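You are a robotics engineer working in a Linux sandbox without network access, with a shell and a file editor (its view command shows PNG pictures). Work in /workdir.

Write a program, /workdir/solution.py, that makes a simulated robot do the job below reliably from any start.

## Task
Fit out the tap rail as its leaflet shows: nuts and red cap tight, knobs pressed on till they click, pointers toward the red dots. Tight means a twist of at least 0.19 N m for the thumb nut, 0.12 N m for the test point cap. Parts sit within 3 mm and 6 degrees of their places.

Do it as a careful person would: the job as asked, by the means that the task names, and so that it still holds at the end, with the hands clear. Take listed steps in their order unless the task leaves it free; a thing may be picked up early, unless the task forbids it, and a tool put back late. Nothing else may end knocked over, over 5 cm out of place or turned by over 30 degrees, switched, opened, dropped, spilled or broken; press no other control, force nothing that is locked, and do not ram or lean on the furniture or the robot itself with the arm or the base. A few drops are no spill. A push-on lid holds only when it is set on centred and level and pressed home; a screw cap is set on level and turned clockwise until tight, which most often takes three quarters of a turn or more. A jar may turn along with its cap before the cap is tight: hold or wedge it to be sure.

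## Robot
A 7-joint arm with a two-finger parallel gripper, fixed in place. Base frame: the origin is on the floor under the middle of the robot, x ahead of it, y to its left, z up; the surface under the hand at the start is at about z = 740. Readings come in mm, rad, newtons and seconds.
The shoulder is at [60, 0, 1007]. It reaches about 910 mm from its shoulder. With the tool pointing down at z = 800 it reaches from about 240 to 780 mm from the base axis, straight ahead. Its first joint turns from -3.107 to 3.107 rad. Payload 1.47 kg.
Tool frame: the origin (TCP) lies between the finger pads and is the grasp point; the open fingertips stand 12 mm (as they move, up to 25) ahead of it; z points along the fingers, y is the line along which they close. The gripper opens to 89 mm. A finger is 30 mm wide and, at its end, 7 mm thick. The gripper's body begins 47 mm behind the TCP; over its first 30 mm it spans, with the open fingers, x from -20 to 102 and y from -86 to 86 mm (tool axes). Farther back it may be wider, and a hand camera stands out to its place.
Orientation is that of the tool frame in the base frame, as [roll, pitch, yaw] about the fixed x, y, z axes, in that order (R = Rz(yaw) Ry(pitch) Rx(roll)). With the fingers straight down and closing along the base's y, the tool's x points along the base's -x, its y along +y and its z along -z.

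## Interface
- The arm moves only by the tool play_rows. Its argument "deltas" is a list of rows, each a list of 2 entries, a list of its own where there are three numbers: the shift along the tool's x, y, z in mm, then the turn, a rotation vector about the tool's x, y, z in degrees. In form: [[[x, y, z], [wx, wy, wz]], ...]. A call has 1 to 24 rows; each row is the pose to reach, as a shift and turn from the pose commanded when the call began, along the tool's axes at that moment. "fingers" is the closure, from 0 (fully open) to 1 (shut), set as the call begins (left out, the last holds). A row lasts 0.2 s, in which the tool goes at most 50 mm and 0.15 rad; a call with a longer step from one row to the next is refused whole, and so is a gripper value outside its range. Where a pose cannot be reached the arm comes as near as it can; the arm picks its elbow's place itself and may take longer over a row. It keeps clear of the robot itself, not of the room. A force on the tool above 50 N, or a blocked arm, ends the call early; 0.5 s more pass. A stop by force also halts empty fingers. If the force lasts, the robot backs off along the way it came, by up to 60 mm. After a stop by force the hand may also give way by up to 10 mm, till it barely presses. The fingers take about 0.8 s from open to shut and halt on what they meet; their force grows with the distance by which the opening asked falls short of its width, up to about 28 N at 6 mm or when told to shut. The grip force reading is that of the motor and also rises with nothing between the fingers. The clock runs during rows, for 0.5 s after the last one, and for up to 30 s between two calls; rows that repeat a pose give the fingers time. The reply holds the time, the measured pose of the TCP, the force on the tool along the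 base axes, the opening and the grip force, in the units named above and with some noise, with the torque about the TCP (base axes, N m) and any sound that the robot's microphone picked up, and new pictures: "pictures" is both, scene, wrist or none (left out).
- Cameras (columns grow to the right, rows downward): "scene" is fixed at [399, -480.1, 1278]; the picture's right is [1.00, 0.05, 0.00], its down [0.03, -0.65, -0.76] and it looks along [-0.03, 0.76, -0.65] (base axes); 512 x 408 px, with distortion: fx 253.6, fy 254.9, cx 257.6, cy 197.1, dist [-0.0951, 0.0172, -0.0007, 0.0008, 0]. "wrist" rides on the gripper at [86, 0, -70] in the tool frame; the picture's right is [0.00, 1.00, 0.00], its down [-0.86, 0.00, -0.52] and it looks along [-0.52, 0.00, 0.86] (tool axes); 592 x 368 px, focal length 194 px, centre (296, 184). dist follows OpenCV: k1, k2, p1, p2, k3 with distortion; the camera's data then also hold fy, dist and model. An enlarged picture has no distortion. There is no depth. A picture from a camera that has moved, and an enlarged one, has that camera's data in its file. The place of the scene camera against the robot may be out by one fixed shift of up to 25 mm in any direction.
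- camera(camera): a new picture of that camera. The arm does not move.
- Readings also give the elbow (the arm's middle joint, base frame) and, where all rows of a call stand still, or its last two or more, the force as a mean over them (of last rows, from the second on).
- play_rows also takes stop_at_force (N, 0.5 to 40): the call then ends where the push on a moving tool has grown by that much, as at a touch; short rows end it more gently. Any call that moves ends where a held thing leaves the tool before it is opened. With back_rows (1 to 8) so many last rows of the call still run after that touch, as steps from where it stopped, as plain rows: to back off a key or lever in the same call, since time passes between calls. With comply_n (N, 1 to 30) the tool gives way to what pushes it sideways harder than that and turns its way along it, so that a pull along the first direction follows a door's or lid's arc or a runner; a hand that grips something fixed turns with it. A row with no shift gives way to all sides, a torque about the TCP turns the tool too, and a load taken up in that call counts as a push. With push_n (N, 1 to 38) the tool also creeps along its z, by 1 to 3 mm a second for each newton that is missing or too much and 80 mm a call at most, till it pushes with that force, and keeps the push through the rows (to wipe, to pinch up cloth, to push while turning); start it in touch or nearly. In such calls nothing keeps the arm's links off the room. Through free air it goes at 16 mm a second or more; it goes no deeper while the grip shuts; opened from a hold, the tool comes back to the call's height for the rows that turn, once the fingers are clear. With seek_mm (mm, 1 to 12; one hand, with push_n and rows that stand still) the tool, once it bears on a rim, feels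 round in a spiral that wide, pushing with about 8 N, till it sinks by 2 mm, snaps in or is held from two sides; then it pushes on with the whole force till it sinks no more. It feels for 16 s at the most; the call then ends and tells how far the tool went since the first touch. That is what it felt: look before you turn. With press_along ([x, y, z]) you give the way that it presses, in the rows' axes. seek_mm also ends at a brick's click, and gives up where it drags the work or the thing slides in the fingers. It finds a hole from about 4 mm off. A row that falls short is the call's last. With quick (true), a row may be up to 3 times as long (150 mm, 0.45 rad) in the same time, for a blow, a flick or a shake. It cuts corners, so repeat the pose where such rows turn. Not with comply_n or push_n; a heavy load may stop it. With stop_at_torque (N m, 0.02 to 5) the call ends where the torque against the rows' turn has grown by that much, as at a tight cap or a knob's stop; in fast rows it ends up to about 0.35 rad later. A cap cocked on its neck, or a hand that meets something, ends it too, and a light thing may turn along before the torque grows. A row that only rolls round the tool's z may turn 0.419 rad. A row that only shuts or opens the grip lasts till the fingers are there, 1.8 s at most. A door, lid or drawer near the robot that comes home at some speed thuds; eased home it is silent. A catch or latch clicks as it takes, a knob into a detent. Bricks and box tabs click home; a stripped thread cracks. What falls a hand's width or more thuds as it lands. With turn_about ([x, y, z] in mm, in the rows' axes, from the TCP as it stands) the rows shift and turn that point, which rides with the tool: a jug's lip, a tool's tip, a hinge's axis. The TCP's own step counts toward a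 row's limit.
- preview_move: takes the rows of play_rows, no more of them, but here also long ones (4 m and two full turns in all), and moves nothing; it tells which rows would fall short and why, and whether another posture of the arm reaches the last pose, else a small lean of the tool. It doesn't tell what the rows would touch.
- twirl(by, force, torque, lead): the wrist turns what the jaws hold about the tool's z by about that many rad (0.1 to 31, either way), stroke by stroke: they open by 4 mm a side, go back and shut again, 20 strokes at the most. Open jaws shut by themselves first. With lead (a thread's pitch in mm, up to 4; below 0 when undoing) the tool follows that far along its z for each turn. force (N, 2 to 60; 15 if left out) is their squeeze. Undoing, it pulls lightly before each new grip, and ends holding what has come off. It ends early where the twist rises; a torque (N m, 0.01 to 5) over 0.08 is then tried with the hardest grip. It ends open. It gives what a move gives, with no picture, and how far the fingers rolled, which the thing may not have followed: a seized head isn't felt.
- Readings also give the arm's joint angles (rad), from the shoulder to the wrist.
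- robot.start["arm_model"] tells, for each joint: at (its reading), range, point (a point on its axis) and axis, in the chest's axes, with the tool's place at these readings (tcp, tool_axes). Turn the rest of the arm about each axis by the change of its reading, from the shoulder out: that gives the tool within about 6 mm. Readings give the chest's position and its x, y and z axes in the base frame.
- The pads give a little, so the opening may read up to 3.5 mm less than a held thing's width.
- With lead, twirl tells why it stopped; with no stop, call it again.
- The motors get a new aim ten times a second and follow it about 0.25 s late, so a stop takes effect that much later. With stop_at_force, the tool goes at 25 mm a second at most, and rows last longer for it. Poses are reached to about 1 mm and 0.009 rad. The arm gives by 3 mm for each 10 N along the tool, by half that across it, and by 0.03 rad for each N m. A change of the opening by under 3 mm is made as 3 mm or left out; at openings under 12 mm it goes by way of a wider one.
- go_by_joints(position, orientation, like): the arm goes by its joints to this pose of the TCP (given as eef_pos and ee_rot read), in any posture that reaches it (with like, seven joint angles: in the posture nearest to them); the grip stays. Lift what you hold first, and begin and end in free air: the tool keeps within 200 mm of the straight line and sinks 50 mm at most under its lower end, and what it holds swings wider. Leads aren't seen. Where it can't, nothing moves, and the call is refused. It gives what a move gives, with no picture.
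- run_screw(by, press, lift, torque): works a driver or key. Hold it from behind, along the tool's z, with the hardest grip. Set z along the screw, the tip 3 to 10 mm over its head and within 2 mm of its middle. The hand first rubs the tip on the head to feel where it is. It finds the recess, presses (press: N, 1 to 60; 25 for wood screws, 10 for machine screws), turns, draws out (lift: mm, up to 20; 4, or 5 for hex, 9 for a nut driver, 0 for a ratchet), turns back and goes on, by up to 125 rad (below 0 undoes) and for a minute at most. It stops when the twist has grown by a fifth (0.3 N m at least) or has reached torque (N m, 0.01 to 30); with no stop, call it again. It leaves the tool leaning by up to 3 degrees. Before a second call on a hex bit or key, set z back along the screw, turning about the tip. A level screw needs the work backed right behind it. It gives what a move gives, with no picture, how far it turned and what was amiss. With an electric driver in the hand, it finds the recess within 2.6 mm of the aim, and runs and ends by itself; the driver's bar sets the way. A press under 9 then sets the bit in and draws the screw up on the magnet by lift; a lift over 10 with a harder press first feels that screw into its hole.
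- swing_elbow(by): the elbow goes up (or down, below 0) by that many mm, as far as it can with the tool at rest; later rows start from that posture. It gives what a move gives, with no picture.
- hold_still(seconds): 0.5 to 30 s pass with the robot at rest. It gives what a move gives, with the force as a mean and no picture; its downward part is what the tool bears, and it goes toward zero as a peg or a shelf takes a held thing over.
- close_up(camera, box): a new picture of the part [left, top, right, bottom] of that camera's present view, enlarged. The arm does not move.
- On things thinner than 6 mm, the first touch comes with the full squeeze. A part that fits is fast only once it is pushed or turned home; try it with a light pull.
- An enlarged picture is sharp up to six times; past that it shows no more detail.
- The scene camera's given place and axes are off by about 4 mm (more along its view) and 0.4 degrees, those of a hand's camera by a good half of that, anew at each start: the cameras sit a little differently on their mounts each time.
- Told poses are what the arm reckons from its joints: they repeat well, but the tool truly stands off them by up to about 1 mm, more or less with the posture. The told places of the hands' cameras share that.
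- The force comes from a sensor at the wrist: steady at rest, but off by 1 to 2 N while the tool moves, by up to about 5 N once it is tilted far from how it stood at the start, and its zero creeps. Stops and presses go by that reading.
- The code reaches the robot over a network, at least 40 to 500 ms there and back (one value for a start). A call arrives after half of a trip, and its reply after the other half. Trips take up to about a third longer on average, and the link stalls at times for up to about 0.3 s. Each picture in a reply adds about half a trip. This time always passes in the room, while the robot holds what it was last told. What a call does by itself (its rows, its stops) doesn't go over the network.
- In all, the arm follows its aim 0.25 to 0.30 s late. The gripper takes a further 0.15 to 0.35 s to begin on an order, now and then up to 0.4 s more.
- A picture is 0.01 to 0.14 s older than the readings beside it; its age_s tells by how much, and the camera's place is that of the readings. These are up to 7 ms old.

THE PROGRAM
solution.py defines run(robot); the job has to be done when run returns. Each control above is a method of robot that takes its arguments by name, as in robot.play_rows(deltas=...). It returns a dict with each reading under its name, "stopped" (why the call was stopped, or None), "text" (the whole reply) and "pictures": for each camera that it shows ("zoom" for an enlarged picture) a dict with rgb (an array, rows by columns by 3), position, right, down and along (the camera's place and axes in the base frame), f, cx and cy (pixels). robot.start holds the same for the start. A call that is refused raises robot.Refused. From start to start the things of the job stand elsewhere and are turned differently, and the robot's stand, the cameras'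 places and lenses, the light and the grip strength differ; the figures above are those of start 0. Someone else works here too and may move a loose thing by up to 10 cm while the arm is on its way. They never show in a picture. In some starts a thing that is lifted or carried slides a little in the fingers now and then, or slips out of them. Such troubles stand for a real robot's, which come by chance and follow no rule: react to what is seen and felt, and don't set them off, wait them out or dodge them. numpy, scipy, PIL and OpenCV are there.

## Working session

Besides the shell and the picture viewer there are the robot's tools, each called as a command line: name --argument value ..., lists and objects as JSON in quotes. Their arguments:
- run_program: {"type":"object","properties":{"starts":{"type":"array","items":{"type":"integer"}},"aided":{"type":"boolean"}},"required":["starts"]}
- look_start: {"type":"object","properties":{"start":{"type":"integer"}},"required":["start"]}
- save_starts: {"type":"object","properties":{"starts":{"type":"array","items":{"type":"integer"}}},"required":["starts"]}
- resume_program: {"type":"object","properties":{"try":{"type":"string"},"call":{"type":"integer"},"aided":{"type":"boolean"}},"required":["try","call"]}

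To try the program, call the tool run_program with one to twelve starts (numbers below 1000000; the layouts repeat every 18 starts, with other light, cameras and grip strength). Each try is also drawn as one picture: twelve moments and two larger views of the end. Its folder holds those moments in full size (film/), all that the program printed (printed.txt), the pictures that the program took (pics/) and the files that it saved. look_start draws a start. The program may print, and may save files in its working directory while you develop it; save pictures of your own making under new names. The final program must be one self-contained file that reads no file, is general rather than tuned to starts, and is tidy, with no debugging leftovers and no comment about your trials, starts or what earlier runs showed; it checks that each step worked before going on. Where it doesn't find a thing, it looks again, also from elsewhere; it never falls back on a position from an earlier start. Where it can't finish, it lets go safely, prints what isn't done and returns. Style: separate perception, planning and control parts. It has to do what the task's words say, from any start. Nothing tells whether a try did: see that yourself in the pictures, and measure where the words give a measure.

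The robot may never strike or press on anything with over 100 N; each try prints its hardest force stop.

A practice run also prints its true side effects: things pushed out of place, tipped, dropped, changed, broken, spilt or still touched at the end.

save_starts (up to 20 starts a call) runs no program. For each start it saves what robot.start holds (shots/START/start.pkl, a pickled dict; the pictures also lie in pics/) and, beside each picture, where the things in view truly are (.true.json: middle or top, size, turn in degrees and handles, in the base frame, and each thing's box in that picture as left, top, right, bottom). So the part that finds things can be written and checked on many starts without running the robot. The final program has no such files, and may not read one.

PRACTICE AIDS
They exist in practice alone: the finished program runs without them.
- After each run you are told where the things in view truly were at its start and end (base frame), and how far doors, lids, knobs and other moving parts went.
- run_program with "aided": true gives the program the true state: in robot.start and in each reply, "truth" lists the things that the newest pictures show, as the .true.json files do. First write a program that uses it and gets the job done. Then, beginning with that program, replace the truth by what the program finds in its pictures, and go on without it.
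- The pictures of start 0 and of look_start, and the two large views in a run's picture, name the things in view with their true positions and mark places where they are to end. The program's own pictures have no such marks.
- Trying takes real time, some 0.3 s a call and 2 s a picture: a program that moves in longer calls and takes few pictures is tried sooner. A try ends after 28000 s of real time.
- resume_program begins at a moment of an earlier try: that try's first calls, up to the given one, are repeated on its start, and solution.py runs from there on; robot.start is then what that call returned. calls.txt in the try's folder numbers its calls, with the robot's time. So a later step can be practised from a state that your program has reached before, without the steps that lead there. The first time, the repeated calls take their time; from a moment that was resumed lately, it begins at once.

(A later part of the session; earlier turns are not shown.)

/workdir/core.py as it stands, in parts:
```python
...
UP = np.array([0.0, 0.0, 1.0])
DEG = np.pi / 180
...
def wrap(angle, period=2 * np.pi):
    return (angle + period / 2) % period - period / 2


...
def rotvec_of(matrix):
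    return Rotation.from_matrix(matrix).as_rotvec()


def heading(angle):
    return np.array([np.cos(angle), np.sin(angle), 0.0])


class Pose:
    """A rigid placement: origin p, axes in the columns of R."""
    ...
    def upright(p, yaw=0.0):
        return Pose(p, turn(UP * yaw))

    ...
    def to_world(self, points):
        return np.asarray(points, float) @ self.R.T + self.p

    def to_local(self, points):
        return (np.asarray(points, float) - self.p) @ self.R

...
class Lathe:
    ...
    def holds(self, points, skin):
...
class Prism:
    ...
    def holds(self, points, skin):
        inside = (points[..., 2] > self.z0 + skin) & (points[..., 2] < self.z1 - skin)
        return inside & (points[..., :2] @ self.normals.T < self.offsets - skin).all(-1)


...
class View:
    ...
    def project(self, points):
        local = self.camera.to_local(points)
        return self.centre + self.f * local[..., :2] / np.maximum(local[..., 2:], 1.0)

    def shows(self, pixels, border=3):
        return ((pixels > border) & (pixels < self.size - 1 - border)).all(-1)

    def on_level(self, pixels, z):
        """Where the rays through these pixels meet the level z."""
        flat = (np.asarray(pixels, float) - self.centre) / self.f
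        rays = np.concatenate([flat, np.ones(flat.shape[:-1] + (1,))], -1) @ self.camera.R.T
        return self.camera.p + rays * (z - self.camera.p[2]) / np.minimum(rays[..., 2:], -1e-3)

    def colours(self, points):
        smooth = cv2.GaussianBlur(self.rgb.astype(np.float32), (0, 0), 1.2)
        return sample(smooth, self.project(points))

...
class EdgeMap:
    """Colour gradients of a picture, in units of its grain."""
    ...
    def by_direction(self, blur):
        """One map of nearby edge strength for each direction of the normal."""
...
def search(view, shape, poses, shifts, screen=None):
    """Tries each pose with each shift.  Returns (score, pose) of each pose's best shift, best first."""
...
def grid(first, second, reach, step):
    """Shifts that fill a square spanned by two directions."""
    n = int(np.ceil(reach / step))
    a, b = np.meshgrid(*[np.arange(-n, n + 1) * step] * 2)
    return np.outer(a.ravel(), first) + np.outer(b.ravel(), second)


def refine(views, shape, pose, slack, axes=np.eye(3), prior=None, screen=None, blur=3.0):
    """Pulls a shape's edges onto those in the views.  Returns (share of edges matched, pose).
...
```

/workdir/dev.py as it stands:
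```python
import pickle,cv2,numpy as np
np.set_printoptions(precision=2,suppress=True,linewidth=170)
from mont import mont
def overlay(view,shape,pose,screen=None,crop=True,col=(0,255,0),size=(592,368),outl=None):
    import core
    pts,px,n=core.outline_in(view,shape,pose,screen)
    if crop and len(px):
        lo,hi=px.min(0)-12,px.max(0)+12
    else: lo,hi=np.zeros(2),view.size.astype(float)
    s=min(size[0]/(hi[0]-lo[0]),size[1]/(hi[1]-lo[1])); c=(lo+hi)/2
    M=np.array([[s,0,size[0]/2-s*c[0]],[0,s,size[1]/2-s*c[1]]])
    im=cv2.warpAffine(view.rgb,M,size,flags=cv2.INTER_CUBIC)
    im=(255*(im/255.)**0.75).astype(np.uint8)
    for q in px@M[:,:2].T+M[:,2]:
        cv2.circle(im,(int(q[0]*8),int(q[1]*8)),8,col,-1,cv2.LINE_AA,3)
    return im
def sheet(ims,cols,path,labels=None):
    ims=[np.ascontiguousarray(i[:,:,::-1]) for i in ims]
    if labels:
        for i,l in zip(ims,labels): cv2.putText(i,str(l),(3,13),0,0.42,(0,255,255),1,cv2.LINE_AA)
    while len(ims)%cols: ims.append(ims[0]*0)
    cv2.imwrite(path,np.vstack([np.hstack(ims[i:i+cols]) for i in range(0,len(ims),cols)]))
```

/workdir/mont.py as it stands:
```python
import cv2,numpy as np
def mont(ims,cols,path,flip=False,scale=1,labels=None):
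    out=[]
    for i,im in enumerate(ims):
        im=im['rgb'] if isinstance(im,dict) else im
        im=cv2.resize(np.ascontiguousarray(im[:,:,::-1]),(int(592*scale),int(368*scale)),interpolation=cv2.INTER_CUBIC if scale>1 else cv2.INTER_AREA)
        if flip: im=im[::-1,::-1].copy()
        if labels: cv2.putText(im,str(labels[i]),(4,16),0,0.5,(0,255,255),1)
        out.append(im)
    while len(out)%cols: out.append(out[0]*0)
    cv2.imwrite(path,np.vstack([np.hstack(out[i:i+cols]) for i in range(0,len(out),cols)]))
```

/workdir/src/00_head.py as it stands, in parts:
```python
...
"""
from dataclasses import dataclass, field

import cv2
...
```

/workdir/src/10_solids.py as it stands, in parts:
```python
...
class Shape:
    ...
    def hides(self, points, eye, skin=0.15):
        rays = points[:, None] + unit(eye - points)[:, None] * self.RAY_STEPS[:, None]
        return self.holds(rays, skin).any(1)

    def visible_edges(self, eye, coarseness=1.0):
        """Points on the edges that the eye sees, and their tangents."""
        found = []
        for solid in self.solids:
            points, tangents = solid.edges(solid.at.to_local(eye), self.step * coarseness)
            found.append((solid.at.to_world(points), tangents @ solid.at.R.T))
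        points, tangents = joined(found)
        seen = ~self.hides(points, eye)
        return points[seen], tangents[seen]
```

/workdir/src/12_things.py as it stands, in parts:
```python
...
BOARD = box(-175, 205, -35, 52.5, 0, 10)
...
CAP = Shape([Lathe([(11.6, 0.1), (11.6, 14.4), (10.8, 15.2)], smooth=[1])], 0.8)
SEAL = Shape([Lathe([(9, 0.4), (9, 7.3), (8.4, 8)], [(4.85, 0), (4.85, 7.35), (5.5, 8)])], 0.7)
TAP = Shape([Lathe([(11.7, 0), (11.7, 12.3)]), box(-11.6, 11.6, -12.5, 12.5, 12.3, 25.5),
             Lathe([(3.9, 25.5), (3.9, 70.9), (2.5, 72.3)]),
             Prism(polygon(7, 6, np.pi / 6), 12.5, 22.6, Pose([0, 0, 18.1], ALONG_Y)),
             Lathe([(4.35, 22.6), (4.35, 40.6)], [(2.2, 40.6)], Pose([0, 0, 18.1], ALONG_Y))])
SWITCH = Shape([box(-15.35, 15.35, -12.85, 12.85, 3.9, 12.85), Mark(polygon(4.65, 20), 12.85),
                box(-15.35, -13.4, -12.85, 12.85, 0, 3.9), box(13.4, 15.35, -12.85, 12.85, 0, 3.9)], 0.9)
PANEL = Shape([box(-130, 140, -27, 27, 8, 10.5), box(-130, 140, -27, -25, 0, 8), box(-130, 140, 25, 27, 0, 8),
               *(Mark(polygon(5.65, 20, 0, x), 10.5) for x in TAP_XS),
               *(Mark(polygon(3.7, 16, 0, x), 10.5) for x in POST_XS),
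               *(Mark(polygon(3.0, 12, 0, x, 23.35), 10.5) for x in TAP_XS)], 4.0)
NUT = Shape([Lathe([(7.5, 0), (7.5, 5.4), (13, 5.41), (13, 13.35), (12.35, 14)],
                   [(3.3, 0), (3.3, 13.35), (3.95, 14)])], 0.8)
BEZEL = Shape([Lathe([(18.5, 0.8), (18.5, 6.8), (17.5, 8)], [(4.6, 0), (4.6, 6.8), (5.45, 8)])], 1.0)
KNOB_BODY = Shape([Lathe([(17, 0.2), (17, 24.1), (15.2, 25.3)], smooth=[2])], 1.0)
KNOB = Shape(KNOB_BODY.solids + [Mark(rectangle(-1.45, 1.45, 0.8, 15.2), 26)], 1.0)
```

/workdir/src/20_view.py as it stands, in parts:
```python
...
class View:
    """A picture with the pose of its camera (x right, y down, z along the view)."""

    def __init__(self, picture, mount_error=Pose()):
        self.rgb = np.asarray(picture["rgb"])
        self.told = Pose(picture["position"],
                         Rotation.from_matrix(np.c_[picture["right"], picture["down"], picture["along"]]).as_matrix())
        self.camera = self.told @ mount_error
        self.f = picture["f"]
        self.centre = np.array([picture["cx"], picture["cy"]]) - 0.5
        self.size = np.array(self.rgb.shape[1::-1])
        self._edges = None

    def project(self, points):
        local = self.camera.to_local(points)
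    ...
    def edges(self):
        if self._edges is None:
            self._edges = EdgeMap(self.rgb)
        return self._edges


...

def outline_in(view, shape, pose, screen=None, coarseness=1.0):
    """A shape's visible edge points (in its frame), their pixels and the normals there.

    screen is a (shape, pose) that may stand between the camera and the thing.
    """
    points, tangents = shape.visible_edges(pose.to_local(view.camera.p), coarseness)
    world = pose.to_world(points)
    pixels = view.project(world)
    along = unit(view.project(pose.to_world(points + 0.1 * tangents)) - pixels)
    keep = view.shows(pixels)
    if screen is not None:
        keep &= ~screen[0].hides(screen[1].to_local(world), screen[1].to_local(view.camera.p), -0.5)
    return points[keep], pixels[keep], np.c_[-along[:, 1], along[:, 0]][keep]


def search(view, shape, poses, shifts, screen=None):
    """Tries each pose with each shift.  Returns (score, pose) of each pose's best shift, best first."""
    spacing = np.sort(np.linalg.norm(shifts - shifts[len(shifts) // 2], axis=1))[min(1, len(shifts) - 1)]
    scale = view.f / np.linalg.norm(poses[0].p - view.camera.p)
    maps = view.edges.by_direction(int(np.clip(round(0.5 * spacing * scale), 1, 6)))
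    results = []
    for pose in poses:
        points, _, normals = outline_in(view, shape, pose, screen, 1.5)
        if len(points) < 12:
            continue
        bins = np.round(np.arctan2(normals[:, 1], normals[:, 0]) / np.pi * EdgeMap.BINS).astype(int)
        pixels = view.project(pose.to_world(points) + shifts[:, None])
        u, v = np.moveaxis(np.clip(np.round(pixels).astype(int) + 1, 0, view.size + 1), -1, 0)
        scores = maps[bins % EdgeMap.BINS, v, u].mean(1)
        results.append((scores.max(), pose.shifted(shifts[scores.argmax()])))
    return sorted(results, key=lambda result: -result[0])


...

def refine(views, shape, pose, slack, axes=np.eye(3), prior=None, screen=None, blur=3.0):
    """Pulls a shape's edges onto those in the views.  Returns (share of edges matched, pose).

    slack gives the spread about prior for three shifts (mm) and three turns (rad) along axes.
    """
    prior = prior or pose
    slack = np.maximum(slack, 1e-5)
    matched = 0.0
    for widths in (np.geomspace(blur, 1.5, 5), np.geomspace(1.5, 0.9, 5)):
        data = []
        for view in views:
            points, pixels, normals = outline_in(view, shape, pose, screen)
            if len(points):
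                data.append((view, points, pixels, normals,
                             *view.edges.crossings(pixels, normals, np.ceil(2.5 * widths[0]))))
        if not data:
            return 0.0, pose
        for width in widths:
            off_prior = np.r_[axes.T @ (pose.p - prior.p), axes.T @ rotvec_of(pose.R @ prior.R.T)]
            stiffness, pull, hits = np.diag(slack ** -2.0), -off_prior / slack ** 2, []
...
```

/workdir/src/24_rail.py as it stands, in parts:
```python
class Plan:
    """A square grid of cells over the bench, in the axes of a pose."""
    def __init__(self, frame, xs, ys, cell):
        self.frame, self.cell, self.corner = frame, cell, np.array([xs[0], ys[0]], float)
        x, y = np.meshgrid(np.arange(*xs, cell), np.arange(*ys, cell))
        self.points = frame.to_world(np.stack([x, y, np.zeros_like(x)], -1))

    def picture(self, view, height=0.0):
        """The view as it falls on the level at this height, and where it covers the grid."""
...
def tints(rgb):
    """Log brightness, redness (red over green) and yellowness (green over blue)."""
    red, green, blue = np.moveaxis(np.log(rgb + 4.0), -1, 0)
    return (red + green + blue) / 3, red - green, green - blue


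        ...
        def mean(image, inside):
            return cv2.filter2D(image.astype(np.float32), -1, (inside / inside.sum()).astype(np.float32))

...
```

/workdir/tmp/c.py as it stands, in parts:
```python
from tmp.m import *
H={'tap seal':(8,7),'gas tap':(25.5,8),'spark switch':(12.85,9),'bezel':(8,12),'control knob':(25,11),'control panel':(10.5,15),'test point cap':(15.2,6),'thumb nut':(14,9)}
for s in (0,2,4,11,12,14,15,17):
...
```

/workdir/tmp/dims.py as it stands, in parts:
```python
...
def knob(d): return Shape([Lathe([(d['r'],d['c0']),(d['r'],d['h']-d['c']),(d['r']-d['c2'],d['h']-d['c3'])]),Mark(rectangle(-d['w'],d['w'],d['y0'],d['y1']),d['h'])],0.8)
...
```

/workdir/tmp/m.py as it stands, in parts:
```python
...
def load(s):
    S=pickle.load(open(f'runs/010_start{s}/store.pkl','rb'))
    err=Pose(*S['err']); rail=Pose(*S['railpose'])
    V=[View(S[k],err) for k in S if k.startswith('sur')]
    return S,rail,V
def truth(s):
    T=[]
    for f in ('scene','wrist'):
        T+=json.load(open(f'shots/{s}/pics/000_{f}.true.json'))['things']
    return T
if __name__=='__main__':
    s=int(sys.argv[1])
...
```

```bash
cd /workdir && cat >> src/12_things.py <<'E'

@dataclass(frozen=True, eq=False)
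class Kind:
    """A sort of loose part."""

    name: str
    shape: Shape
    colour: str
    face: float      # height of the face by which it is found
    radius: float    # of that face
    height: float
    period: float    # the turn after which it looks the same, 0 if round


CAPS = Kind("red cap", CAP, "red", 15, 11.2, 15.2, 0)
SEALS = Kind("seal", SEAL, "green", 8, 8.8, 8, 0)
TAPS = Kind("tap", TAP, "brass", 22, 13, 72.3, 2 * np.pi)
SWITCHES = Kind("spark switch", SWITCH, "blue", 12.85, 14, 12.85, np.pi)
PANELS = Kind("control panel", PANEL, "grey", 10.5, 27, 10.5, 2 * np.pi)
NUTS = Kind("thumb nut", NUT, "grey", 14, 12.7, 14, 0)
BEZELS = Kind("bezel", BEZEL, "grey", 8, 18, 8, 0)
KNOBS = Kind("knob", KNOB, "grey", 24.5, 16.6, 26, 2 * np.pi)
KINDS = (CAPS, SEALS, TAPS, SWITCHES, PANELS, NUTS, BEZELS, KNOBS)


E
cat > src/26_parts.py <<'E'
# Redness and yellowness of each colour, counted from those of the bench's wood.
COLOURS = {"wood": (0, 0), "brass": (0.04, 0.5), "blue": (-0.55, -0.8), "green": (-0.62, 0.03),
           "grey": (-0.21, -0.33), "red": (0.75, -0.27)}


def wood_tint(views):
    _, red, yellow = tints(np.vstack([view.rgb[::4, ::4].reshape(-1, 3) for view in views]).astype(np.float32))
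    woody = (red > 0.12) & (red < 0.55) & (yellow > 0.22) & (yellow < 0.95)
    return np.array([np.median(red[woody]), np.median(yellow[woody])])


def has_colour(rgb, colour, wood):
    _, red, yellow = tints(rgb)
    distances = [(red - wood[0] - r) ** 2 + (yellow - wood[1] - y) ** 2 for r, y in COLOURS.values()]
    return np.argmin(distances, 0) == list(COLOURS).index(colour)


def kernel_mean(image, inside):
    return cv2.filter2D(image.astype(np.float32), -1, (inside / inside.sum()).astype(np.float32),
                        borderType=cv2.BORDER_CONSTANT)


def peaks(score, spacing, least, most):
    """Cells of the highest local maxima."""
    top = cv2.dilate(score, np.ones((2 * spacing + 1,) * 2, np.uint8))
    cells = np.argwhere((score >= top) & (score > least))
    return sorted(map(tuple, cells), key=lambda cell: -score[cell])[:most]


@dataclass(eq=False)
class Part:
    kind: Kind
    pose: Pose
    score: float = 0.0


class PartFinder:
    """Finds loose parts that stand on the bench."""

    def __init__(self, rail, wood):
        self.rail, self.wood = rail, wood

    def region(self, middle, reach, cell):
        x, y, _ = self.rail.to_local(middle)
        return Plan(self.rail, (x - reach, x + reach), (y - reach, y + reach), cell)

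    def off_board(self, points):
        return ~BOARD.holds(self.rail.to_local(points) * [1, 1, 0] + 5 * UP, 0)

    def spots(self, kind, view):
        """Places where something of the kind's colour and size stands."""
        plan = self.region(view.on_level(view.size / 2, self.rail.p[2]), 380, 1.5).cropped(view)
        rgb, covered = plan.picture(view, kind.face)
        n = int(kind.radius / plan.cell) + 2
        u, v = np.meshgrid(*[np.arange(-n, n + 1) * plan.cell] * 2)
        share = kernel_mean(has_colour(rgb, kind.colour, self.wood) & covered, np.hypot(u, v) < kind.radius)
        rim = abs(np.hypot(u, v) - kind.radius) < 0.6 * plan.cell
        way = np.round(np.arctan2(v, u) / np.pi * EdgeMap.BINS).astype(int) % EdgeMap.BINS
        maps = EdgeMap(rgb).by_direction(1)[:, 1:-1, 1:-1] * covered
        votes = np.mean([kernel_mean(maps[i], rim & (way == i)) for i in np.unique(way[rim])], 0)
        score = share * (votes if kind.colour == "grey" else 0.3 + votes) * self.off_board(plan.points)
        return [Pose(plan.points[cell], self.rail.R) for cell in peaks(score.astype(np.float32), n, 0.2, 8)]

    def panel_spots(self, views):
        plan = self.region(self.rail.p, 700, 4.0)
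        grey = np.zeros(plan.points.shape[:2], np.float32)
        for view in views:
            rgb, covered = plan.picture(view, PANELS.face)
            grey = np.maximum(grey, has_colour(rgb, "grey", self.wood) & covered)
        u, v = np.meshgrid(*[np.arange(-42, 43) * plan.cell] * 2)
        yaws, scores = np.arange(0, 180, 3) * DEG, []
        for yaw in yaws:
            along, across = abs(u * np.cos(yaw) + v * np.sin(yaw)), abs(v * np.cos(yaw) - u * np.sin(yaw))
            inside = (along < 135) & (across < 27)
            scores.append(kernel_mean(grey, inside) - kernel_mean(grey, (along < 155) & (across < 45) & ~inside))
        best = np.max(scores, 0) * self.off_board(plan.points)
        return [Pose.upright(plan.points[cell], self.rail.yaw + yaws[np.argmax(scores, 0)[cell]])
                for cell in peaks(best.astype(np.float32), 15, 0.45, 2)]

    def fit(self, kind, views, guess, reach, turns):
        """The best upright pose near a guess, tried with each of these turns."""
        shape = KNOB_BODY if kind is KNOBS else kind.shape
        view = min(views, key=lambda v: np.linalg.norm(v.project(guess.p) / v.size - [0.5, 0.45]))
        poses = [Pose.upright(guess.p, guess.yaw + t) for t in ([0] if kind is KNOBS else turns)]
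        results = search(view, shape, poses, grid(*self.rail.R.T[:2], reach, reach / 8))
        slack = np.array([4, 4, 0.7, 0, 0, 0.2 if kind.period and kind is not KNOBS else 0])
        fits = [refine(views, shape, pose, slack) for _, pose in results[:2]]
        score, pose = max(fits, key=lambda fit: fit[0], default=(0.0, guess))
        if kind is KNOBS:
            yaw, contrast = pointer_of(view, pose)
            score, pose = score * (contrast > 0.45), Pose.upright(pose.p, yaw)
        return Part(kind, pose, score)

    def find(self, kinds, views):
        """All parts of these kinds that the views show."""
        found = []
        for kind in kinds:
            if kind is PANELS:
                turns = np.array([-2, 0, 2, 178, 180, 182]) * DEG
                found += [self.fit(kind, views, spot, 16, turns) for spot in self.panel_spots(views)]
                continue
            turns = np.arange(0, kind.period or 0.1, 12 * DEG)
            for view in views:
                found += [self.fit(kind, [view], spot, 8 if kind is TAPS else 5, turns)
                          for spot in self.spots(kind, view)]
        return found


def pointer_of(view, pose):
    """The heading of a knob's pointer, and how much lighter it is than the knob."""
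    angles = np.arange(0, 360, 1.5) * DEG
    rays = np.array([heading(a) for a in angles])[:, None] * np.arange(4, 14)[:, None]
    light = np.sort(tints(view.colours(pose.p + KNOBS.height * UP + rays))[0], 1)[:, :7].mean(1)
    contrast = light - np.median(light)
    near = abs(wrap(angles - angles[contrast.argmax()])) < 25 * DEG
    weight = np.maximum(contrast - 0.5 * contrast.max(), 0) * near
    return np.angle((weight * np.exp(1j * angles)).sum()) - np.pi / 2, contrast.max()


E
python3 - <<'E'
import re
p='/workdir/src/24_rail.py'; s=open(p).read()
s=s.replace('''        self.frame, self.cell, self.corner = frame, cell, np.array([xs[0], ys[0]], float)
        x, y = np.meshgrid(np.arange(*xs, cell), np.arange(*ys, cell))
        self.points = frame.to_world(np.stack([x, y, np.zeros_like(x)], -1))
''','''        self.frame, self.cell = frame, cell
        x, y = np.meshgrid(np.arange(*xs, cell), np.arange(*ys, cell))
        self.points = frame.to_world(np.stack([x, y, np.zeros_like(x)], -1))

    @staticmethod
    def under(view, frame, cell):
        """The grid over the piece of bench that a view shows."""
        middle = frame.to_local(view.on_level(view.size / 2, frame.p[2]))
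        corners = frame.to_local(view.on_level(view.size * np.array([(0, 0), (1, 0), (0, 1), (1, 1)]), frame.p[2]))
        low, high = np.maximum(corners.min(0), middle - 380), np.minimum(corners.max(0), middle + 380)
        return Plan(frame, (low[0], high[0]), (low[1], high[1]), cell)
''')
open(p,'w').write(s)
p='/workdir/src/26_parts.py'; s=open(p).read()
s=s.replace("self.region(view.on_level(view.size / 2, self.rail.p[2]), 380, 1.5).cropped(view)","Plan.under(view, self.rail, 1.5)")
s=s.replace('''    def region(self, middle, reach, cell):
        x, y, _ = self.rail.to_local(middle)
        return Plan(self.rail, (x - reach, x + reach), (y - reach, y + reach), cell)

''','').replace("self.region(self.rail.p, 700, 4.0)","Plan(self.rail, (-700, 700), (-550, 400), 4.0)")
open(p,'w').write(s)
E
./mkcore; cat > tmp/d.py <<'E'
from tmp.m import *
import time
NM={'tap seal':SEALS,'gas tap':TAPS,'spark switch':SWITCHES,'bezel':BEZELS,'control knob':KNOBS,'control panel':PANELS,'test point cap':CAPS,'thumb nut':NUTS}
def tparts(s):
    out=[]
    for t in truth(s):
        if t['name'] in NM:
            k=NM[t['name']]; c=np.array([*t['centre'][:2],740.]); y=t['yaw']*DEG
            if k is TAPS: c-=14.3*heading(y+np.pi/2)
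            if k is PANELS: c-=5*heading(y)
            out.append(Part(k,Pose.upright(c,y)))
    return out
if __name__=='__main__':
  for s in map(int,sys.argv[1:]):
    S,rail,V=load(s); T=tparts(s); t0=time.time()
    F=PartFinder(rail,wood_tint(V)); P=F.find(KINDS,V)
    print('start',s,'time',round(time.time()-t0,1))
    for k in KINDS:
        L=[]
        for p in sorted([p for p in P if p.kind is k],key=lambda p:-p.score):
            d=[(np.linalg.norm((p.pose.p-t.pose.p)[:2]),t) for t in T]; d,t=min(d,key=lambda x:x[0])
            if d<8 and t.kind is k: tag='ok%.1f'%d+('/%d'%round(wrap(p.pose.yaw-t.pose.yaw,k.period)/DEG) if k.period else '')
            elif d<25: tag='X:'+t.kind.name[:4]
            else: tag='@%d,%d'%tuple(rail.to_local(p.pose.p)[:2])
            if p.score>0.15: L.append('%.2f %s'%(p.score,tag))
        print('  ',k.name,'|'.join(L[:14]))
E
./py tmp/d.py 0 17
```

```text
start 0 time 18.1
   red cap 0.58 @-250,-117|0.37 @-325,16|0.34 @-319,117|0.27 @-238,-116|0.24 @-323,39|0.22 @-321,57|0.16 @-425,19
   seal 0.74 ok2.4|0.71 ok2.4|0.70 ok2.5|0.68 ok3.1|0.67 ok2.9|0.67 ok2.1|0.60 ok7.2|0.57 ok5.9
   tap 0.58 ok2.1/-1|0.43 ok1.8/2|0.39 ok2.9/-3|0.39 ok2.7/1|0.38 ok2.8/1|0.37 ok3.0/1|0.35 @-538,-12|0.17 X:tap
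   spark switch 0.71 ok2.4/0|0.70 ok2.0/1|0.67 ok3.7/0|0.63 ok1.4/-1|0.63 ok2.0/0|0.53 ok2.1/1
   control panel 0.85 ok2.2/0|0.18 @-445,-75
   thumb nut 0.73 @-245,38|0.62 @-283,-230|0.41 @-336,-63|0.40 X:knob|0.40 @-409,-70|0.39 X:beze|0.39 @-405,-63|0.36 X:beze|0.36 X:beze|0.33 @-335,-78|0.33 @-178,-310|0.33 X:beze|0.32 X:knob|0.31 X:beze
   bezel 0.85 ok2.1|0.84 ok2.2|0.77 ok2.3|0.74 ok2.2|0.72 ok2.2|0.72 ok3.1|0.63 ok2.8|0.63 ok2.9|0.60 X:knob|0.58 X:knob|0.58 ok2.6|0.49 X:knob|0.48 X:knob|0.34 @120,-73
   knob 0.80 ok1.7/0|0.79 ok2.5/1|0.74 ok2.3/1|0.62 ok1.9/-1|0.33 @-331,-63|0.25 @-407,-79|0.18 @-500,70
start 17 time 16.0
   red cap 0.70 @6,-239|0.38 @-324,15|0.36 @19,-235|0.35 @-318,117|0.23 @-321,46|0.18 @-425,19
   seal 0.81 ok1.7|0.80 ok2.5|0.77 ok1.8|0.74 ok1.3|0.74 ok1.9|0.71 ok1.2|0.70 ok1.2|0.69 ok1.9|0.68 ok1.6|0.26 ok4.6
   tap 0.66 ok1.2/0|0.60 ok1.2/-2|0.45 ok1.3/0|0.38 ok2.4/0|0.37 ok1.7/0|0.35 @-543,-14|0.23 X:tap
   spark switch 0.82 ok1.3/1|0.73 ok2.2/0|0.72 ok0.6/0|0.72 ok1.2/0|0.69 ok1.7/0|0.68 ok1.2/-2|0.38 X:spar
   control panel 0.92 ok0.9/0|0.92 ok0.9/0
   thumb nut 0.81 @160,135|0.75 @-204,-86|0.73 @-203,-86|0.44 @-409,-71|0.41 @-335,-64|0.39 X:knob|0.39 @-404,-63|0.38 X:knob|0.35 X:knob|0.35 @-334,-77|0.34 X:beze|0.33 X:knob|0.33 X:beze|0.33 X:knob
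   bezel 0.78 ok1.3|0.77 ok1.7|0.77 ok1.2|0.76 ok2.0|0.76 ok1.6|0.75 ok2.1|0.74 ok1.3|0.68 X:knob|0.67 ok0.9|0.57 X:knob|0.56 X:knob|0.52 X:knob|0.44 X:knob|0.33 @158,-74
   knob 0.85 ok1.6/1|0.81 ok0.8/-2|0.81 ok1.2/1|0.79 ok2.2/0|0.79 ok1.8/0|0.39 @-330,-76|0.33 @-330,-64|0.26 @-407,-79
```

```bash
cd /workdir && cat > tmp/d2.py <<'E'
from tmp.d import *
for s in map(int,sys.argv[1:]):
    S,rail,V=load(s); T=tparts(s); F=PartFinder(rail,wood_tint(V))
    print('start',s,rail.p,S['err'][0],rotvec_of(S['err'][1])*100)
    for i,v in enumerate(V):
        for t in T:
            if t.kind in (BEZELS,SEALS,SWITCHES) and v.shows(v.project(t.pose.p),20):
                p=F.fit(t.kind,[v],t.pose,5,[0])
                print('  ',i,t.kind.name[:5],v.project(t.pose.p).round(),'%.2f'%p.score,(p.pose.p-t.pose.p).round(1))
E
./py tmp/d2.py 0 17
```

```text
start 0 [594.8   14.38 739.95] [0.2  0.   3.73] [-0.02 -0.44  0.38]
   0 seal [513. 337.] 0.59 [ 5.5  4.5 -0.1]
   0 seal [513. 337.] 0.59 [ 5.5  4.5 -0.1]
   1 seal [231. 338.] 0.57 [ 5.8 -0.8 -0.1]
   1 spark [440. 171.] 0.63 [ 1.3  0.4 -0.1]
   1 spark [481.  98.] 0.53 [ 2.   0.5 -0. ]
   1 seal [231. 338.] 0.57 [ 5.8 -0.8 -0.1]
   1 spark [440. 171.] 0.63 [ 1.3  0.4 -0.1]
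   1 spark [481.  98.] 0.53 [ 2.   0.5 -0. ]
   2 spark [128. 175.] 0.63 [ 1.8 -1.   0.1]
   2 spark [154. 102.] 0.70 [ 1.6 -1.2  0.3]
   2 spark [128. 175.] 0.63 [ 1.8 -1.   0.1]
   2 spark [154. 102.] 0.70 [ 1.6 -1.2  0.3]
   3 bezel [ 58. 153.] 0.58 [ 2.1 -1.5  0.2]
   3 bezel [203. 105.] 0.77 [ 1.8 -1.5 -0.4]
   3 bezel [ 58. 153.] 0.58 [ 2.1 -1.5  0.2]
   3 bezel [203. 105.] 0.77 [ 1.8 -1.5 -0.4]
   4 seal [216.  87.] 0.72 [ 2.2 -0.9 -0. ]
   4 bezel [376. 151.] 0.84 [ 1.9 -0.9 -0.5]
   4 seal [115. 152.] 0.66 [ 2.7 -0.9 -0.1]
   4 bezel [310. 113.] 0.85 [ 2.1 -0.2 -0.5]
   4 seal [ 34. 220.] 0.68 [ 2.9 -1.2 -0.2]
   4 spark [248. 225.] 0.71 [ 2.4 -0.2 -0.1]
   4 bezel [537. 102.] 0.72 [ 2.1 -0.5 -0.1]
   4 seal [216.  87.] 0.72 [ 2.2 -0.9 -0. ]
   4 bezel [376. 151.] 0.84 [ 1.9 -0.9 -0.5]
   4 seal [115. 152.] 0.66 [ 2.7 -0.9 -0.1]
   4 bezel [310. 113.] 0.85 [ 2.1 -0.2 -0.5]
   4 seal [ 34. 220.] 0.68 [ 2.9 -1.2 -0.2]
   4 spark [248. 225.] 0.71 [ 2.4 -0.2 -0.1]
   4 bezel [537. 102.] 0.72 [ 2.1 -0.5 -0.1]
   5 seal [550.  87.] 0.67 [ 1.9  0.9 -0.2]
   5 seal [435. 150.] 0.74 [ 2.3  0.7 -0.2]
   5 seal [334. 220.] 0.70 [ 2.5  0.3 -0.2]
   5 spark [552. 224.] 0.67 [2.7 2.6 0. ]
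   5 seal [550.  87.] 0.67 [ 1.9  0.9 -0.2]
   5 seal [435. 150.] 0.74 [ 2.3  0.7 -0.2]
   5 seal [334. 220.] 0.70 [ 2.5  0.3 -0.2]
   5 spark [552. 224.] 0.67 [2.7 2.6 0. ]
start 17 [641.69 115.18 739.47] [2.7  0.29 2.36] [-0.37  0.35 -0.29]
   0 seal [366. 215.] 0.74 [-1.2 -0.  -0. ]
   0 seal [366. 215.] 0.74 [-1.2 -0.  -0. ]
   1 seal [ 60. 214.] 0.69 [-1.2 -1.8 -0.1]
   1 bezel [500. 332.] 0.78 [-1.   0.4 -0.3]
   1 seal [334. 334.] 0.69 [-0.9 -0.2 -0.1]
   1 spark [566. 108.] 0.69 [-1.3  1.6  0.1]
   1 seal [ 60. 214.] 0.69 [-1.2 -1.8 -0.1]
   1 bezel [500. 332.] 0.78 [-1.   0.4 -0.3]
   1 seal [334. 334.] 0.69 [-0.9 -0.2 -0.1]
   1 spark [566. 108.] 0.69 [-1.3  1.6  0.1]
   2 bezel [219. 331.] 0.74 [-1.1 -0.3 -0.3]
   2 seal [ 53. 332.] 0.68 [-1.  -1.4 -0.1]
   2 spark [240. 107.] 0.73 [-2.3 -0.1  0.1]
   2 bezel [219. 331.] 0.74 [-1.1 -0.3 -0.3]
   2 seal [ 53. 332.] 0.68 [-1.  -1.4 -0.1]
   2 spark [240. 107.] 0.73 [-2.3 -0.1  0.1]
   3 bezel [206.  82.] 0.75 [-2.2 -0.4 -0.4]
   3 bezel [128. 145.] 0.67 [-0.9 -0.6  0. ]
   3 spark [296. 134.] 0.81 [-1.3 -0.4 -0.2]
   3 bezel [219. 154.] 0.75 [-2.  -0.6 -0.6]
   3 bezel [206.  82.] 0.75 [-2.2 -0.4 -0.4]
   3 bezel [128. 145.] 0.67 [-0.9 -0.6  0. ]
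   3 spark [296. 134.] 0.81 [-1.3 -0.4 -0.2]
   3 bezel [219. 154.] 0.75 [-2.  -0.6 -0.6]
   4 spark [260. 110.] 0.72 [-1.2 -0.6 -0.2]
   4 bezel [536.  84.] 0.75 [-1.7  0.9 -0.4]
   4 seal [341.  86.] 0.77 [-1.9 -0.2 -0. ]
   4 bezel [446. 147.] 0.77 [-1.1  0.7 -0.5]
   4 seal [117. 107.] 0.74 [-1.8 -1.1  0. ]
   4 bezel [534. 155.] 0.77 [-1.7  0.4 -0.4]
   4 spark [260. 110.] 0.72 [-1.2 -0.6 -0.2]
   4 bezel [536.  84.] 0.75 [-1.7  0.9 -0.4]
   4 seal [341.  86.] 0.77 [-1.9 -0.2 -0. ]
   4 bezel [446. 147.] 0.77 [-1.1  0.7 -0.5]
   4 seal [117. 107.] 0.74 [-1.8 -1.1  0. ]
   4 bezel [534. 155.] 0.77 [-1.7  0.4 -0.4]
   5 seal [445. 108.] 0.81 [-1.7  0.8 -0.1]
   5 seal [445. 108.] 0.81 [-1.7  0.8 -0.1]
```

```bash
cd /workdir && python3 - <<'E'
p='src/20_view.py'; s=open(p).read()
s=s.replace('''        self._edges = None

    def project''','''        self.screens = []
        self._edges = None

    def project''')
s=s.replace('''def outline_in(view, shape, pose, screen=None, coarseness=1.0):
    """A shape's visible edge points (in its frame), their pixels and the normals there.

    screen is a (shape, pose) that may stand between the camera and the thing.
    """''','''def outline_in(view, shape, pose, coarseness=1.0):
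    """A shape's visible edge points (in its frame), their pixels and the normals there."""''')
s=s.replace('''    if screen is not None:
        keep &= ~screen[0].hides(screen[1].to_local(world), screen[1].to_local(view.camera.p), -0.5)
''','''    for screen, place in view.screens:
        keep &= ~screen.hides(place.to_local(world), place.to_local(view.camera.p), -0.5)
''')
s=s.replace("def search(view, shape, poses, shifts, screen=None):","def search(view, shape, poses, shifts):").replace("outline_in(view, shape, pose, screen, 1.5)","outline_in(view, shape, pose, 1.5)")
s=s.replace("prior=None, screen=None, blur=3.0","prior=None, blur=3.0").replace("outline_in(view, shape, pose, screen)","outline_in(view, shape, pose)")
s=s.replace('''    """A picture with the pose of its camera (x right, y down, z along the view)."""''','''    """A picture with the pose of its camera (x right, y down, z along the view).

    screens lists the shapes, with their poses, that stand in front of what is looked for.
    """''')
open(p,'w').write(s)

p='src/10_solids.py'; s=open(p).read()
s=s.replace('''        return points[seen], tangents[seen]

''','''        return points[seen], tangents[seen]

    def placed(self, pose):
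        """The solids of this shape, moved to a pose."""
        solids = [copy(solid) for solid in self.solids]
        for solid in solids:
            solid.at = pose @ solid.at
        return solids

    @cached_property
    def summits(self):
        """Points that cover the shape's upper surface."""
        found = []
        for solid in self.solids:
            rims = solid.edges(1000 * UP, 2.0)[0]
            low, high = rims.min(0), rims.max(0)
            x, y = np.meshgrid(np.arange(low[0], high[0], 4.0), np.arange(low[1], high[1], 4.0))
            top = np.c_[x.ravel(), y.ravel(), np.full(x.size, high[2] - 0.1)]
            found.append(solid.at.to_world(np.vstack([rims, top[solid.holds(top, 0)]])))
        return np.vstack(found)

''')
open(p,'w').write(s)
p='src/00_head.py'; s=open(p).read()
s=s.replace("from dataclasses import dataclass, field\n","from copy import copy\nfrom dataclasses import dataclass\nfrom functools import cached_property\n")
open(p,'w').write(s)

p='src/26_parts.py'; s=open(p).read()
a=s.index('    def find(self, kinds, views):'); b=s.index('def pointer_of')
s=s[:a]+'''    def stands_free(self, part, view):
        """Whether bare bench or mat shows round most of a part."""
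        ring = np.array([heading(a) for a in np.arange(36) * 10 * DEG]) * (part.kind.radius + 7)
        rgb = view.colours(part.pose.p + ring + part.kind.face * UP)
        return (has_colour(rgb, "wood", self.wood) | has_colour(rgb, "grey", self.wood)).mean() > 0.55

    def find(self, kinds, views):
        """The parts of these kinds that the views show, surest first."""
        found = []
        for kind in kinds:
            if kind is PANELS:
                turns = np.array([-2, 0, 2, 178, 180, 182]) * DEG
                found += [self.fit(kind, views, spot, 16, turns) for spot in self.panel_spots(views)]
                continue
            turns = np.arange(0, kind.period or 0.1, 12 * DEG)
            for view in views:
                fits = [self.fit(kind, [view], spot, 8 if kind is TAPS else 5, turns)
                        for spot in self.spots(kind, view)]
                found += [part for part in fits if self.stands_free(part, view)]
        parts = []
        for part in sorted(found, key=lambda part: -part.score - 0.25 * (part.kind is KNOBS)):
            if part.score > part.kind.sure and not any(overlap(part, other) for other in parts):
                parts.append(part)
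        return parts

    def clutter(self, views, parts):
        """Points on top of all that is neither bench, rail nor part, taken as higher the wider it is."""
        plan = Plan(self.rail, (-650, 600), (-500, 450), 5.0)
        bare = ~self.off_board(plan.points, 10)
        for view in views:
            rgb, covered = plan.picture(view)
            bare |= covered & has_colour(rgb, "wood", self.wood)
        for part in parts:
            bare |= footprint_distance(part, plan.points) < 5 + 0.6 * part.kind.face
        taken = cv2.morphologyEx((~bare).astype(np.uint8), cv2.MORPH_OPEN, np.ones((3, 3), np.uint8))
        depth = cv2.distanceTransform(taken, cv2.DIST_L2, 3) * plan.cell
        keep = (depth > 0) & (depth < 130)
        return plan.points[keep] + np.outer(15 + 2 * depth[keep], UP)


def footprint_distance(part, points):
    """How far points lie beside a part."""
    local = part.pose.to_local(points)
    if part.kind is PANELS:
        local[..., 0] = np.maximum(abs(local[..., 0] - 5) - 115, 0)
    return np.hypot(local[..., 0], local[..., 1]) - part.kind.radius


def overlap(first, second):
    return min(footprint_distance(first, second.pose.p) - 0.7 * second.kind.radius,
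               footprint_distance(second, first.pose.p) - 0.7 * first.kind.radius) < 0


'''+s[b:]
s=s.replace('''    def off_board(self, points):
        return ~BOARD.holds(self.rail.to_local(points) * [1, 1, 0] + 5 * UP, 0)''','''    def off_board(self, points, margin=0.0):
        return ~BOARD.holds(self.rail.to_local(points) * [1, 1, 0] + 5 * UP, -margin)''')
open(p,'w').write(s)
p='src/12_things.py'; s=open(p).read()
s=s.replace('''    period: float    # the turn after which it looks the same, 0 if round
''','''    period: float    # the turn after which it looks the same, 0 if round
    sure: float = 0.48  # the share of its edges that has to show
''').replace('22, 13, 72.3, 2 * np.pi)','22, 13, 72.3, 2 * np.pi, 0.3)').replace('15, 11.2, 15.2, 0)','15, 11.2, 15.2, 0, 0.4)')
open(p,'w').write(s)
s=open('dev.py').read().replace("core.outline_in(view,shape,pose,screen)","core.outline_in(view,shape,pose)")
open('dev.py','w').write(s)
E
./mkcore; ./py tmp/d.py 0 2 4 11 12 14 15 17
```

```text
start 0 time 14.1
   red cap 0.58 @-250,-117
   seal 0.74 ok2.4|0.71 ok2.4|0.70 ok2.5
   tap 0.58 ok2.1/-1|0.43 ok1.8/2|0.39 ok2.7/1|0.35 @-538,-12
   spark switch 0.71 ok2.4/0|0.70 ok2.0/1|0.63 ok1.4/-1
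   control panel 0.85 ok2.2/0
   thumb nut 0.73 @-245,38|0.62 @-283,-230
   bezel 0.85 ok2.1|0.84 ok2.2|0.77 ok2.3
   knob 0.80 ok1.7/0|0.79 ok2.5/1|0.74 ok2.3/1
start 2 time 13.9
   red cap 0.70 @-195,-57
   seal 0.78 @-135,-83|0.72 ok1.0|0.71 ok1.8
   tap 0.50 ok2.0/2|0.50 ok2.0/-1|0.47 ok2.4/-1|0.35 @-540,-14
   spark switch 0.76 ok1.4/0|0.73 ok1.9/0|0.70 ok1.1/-1
   control panel 0.81 ok0.9/0
   thumb nut 0.81 ok3.7|0.77 @-44,-130
   bezel 0.86 ok2.2|0.80 ok2.2|0.77 ok2.0
   knob 0.85 ok1.9/0|0.82 ok0.9/-2|0.80 ok1.1/-3
start 4 time 15.2
   red cap 0.83 @9,-72
   seal 0.83 ok3.0|0.79 ok2.1|0.76 ok1.9
   tap 0.67 ok1.7/-1|0.65 ok1.7/-2|0.41 @-543,-15|0.37 ok1.5/-2
   spark switch 0.87 ok1.1/1|0.81 ok0.6/0|0.77 ok0.8/1
   control panel 0.92 ok1.7/0|0.51 @351,32
   thumb nut 0.82 @-82,-130|0.80 @-98,-248|0.48 @-409,-72
   bezel 0.80 ok2.2|0.79 ok0.5|0.74 ok2.0
   knob 0.85 ok1.1/0|0.83 ok1.9/0|0.82 ok1.6/-2
start 11 time 16.4
   red cap 0.70 @-124,145
   seal 0.74 ok1.7|0.71 ok1.0|0.65 ok3.0
   tap 0.60 ok1.3/0|0.54 ok1.3/-2|0.52 ok2.1/-2|0.35 @-544,-16
   spark switch 0.75 ok2.2/0|0.72 ok2.0/0|0.71 ok1.1/0
   control panel 0.78 ok1.6/0
   thumb nut 0.80 @-92,-101|0.67 @-269,10
   bezel 0.89 ok1.6|0.82 ok1.5|0.76 ok1.1
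   knob 0.80 ok1.5/-4|0.78 ok2.0/0|0.77 ok2.4/-1
start 12 time 16.5
   red cap 0.73 @-248,-223
   seal 0.80 ok3.4|0.79 ok3.6|0.72 ok2.5
   tap 0.64 ok3.1/0|0.64 ok3.1/-1|0.49 ok2.7/2|0.32 @-535,-14
   spark switch 0.81 ok3.2/0|0.80 ok3.3/-1|0.79 ok2.1/1
   control panel 0.89 ok2.7/0
   thumb nut 0.80 @-57,-99|0.74 @-8,-117
   bezel 0.82 ok3.6|0.76 ok3.3|0.76 ok3.8
   knob 0.83 ok2.9/-2|0.82 ok3.2/0|0.80 ok4.0/-2
start 14 time 17.4
   red cap 0.74 @15,-100
   seal 0.79 ok0.3|0.74 ok0.8|0.69 ok4.3
   tap 0.64 ok0.5/0|0.58 ok0.3/1|0.51 ok0.6/1|0.33 @-535,-13
   spark switch 0.83 ok0.7/-1|0.78 ok1.3/0|0.70 ok1.0/0
   control panel 0.86 ok0.5/0
   thumb nut 0.79 @-214,-34|0.78 @-210,-98
   bezel 0.82 ok1.5|0.82 ok0.5|0.80 ok0.5
   knob 0.77 ok1.1/0|0.76 ok0.5/-1|0.72 ok0.9/1
start 15 time 14.5
   red cap 0.85 @-56,-96
   seal 0.83 ok3.0|0.79 ok1.7|0.77 ok1.7
   tap 0.61 ok1.8/1|0.55 ok2.6/1|0.54 ok1.6/-2|0.34 @-535,-14
   spark switch 0.91 ok1.4/-1|0.76 ok2.6/0|0.72 ok1.9/-1
   control panel 0.90 ok2.5/0
   thumb nut 0.82 @-31,-167|0.72 @-228,-44
   bezel 0.80 ok1.4|0.80 ok2.4|0.78 ok1.9
   knob 0.82 ok1.5/0|0.81 ok2.6/1|0.74 ok1.6/-1
start 17 time 13.1
   red cap 0.70 @6,-239
   seal 0.81 ok1.7|0.80 ok2.5|0.74 ok1.3
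   tap 0.66 ok1.2/0|0.60 ok1.2/-2|0.37 ok1.7/0|0.35 @-543,-14
   spark switch 0.82 ok1.3/1|0.73 ok2.2/0|0.72 ok0.6/0
   control panel 0.92 ok0.9/0
   thumb nut 0.81 @160,135|0.75 @-204,-86
   bezel 0.78 ok1.3|0.77 ok1.7|0.77 ok1.2
   knob 0.85 ok1.6/1|0.81 ok0.8/-2|0.79 ok2.2/0
```

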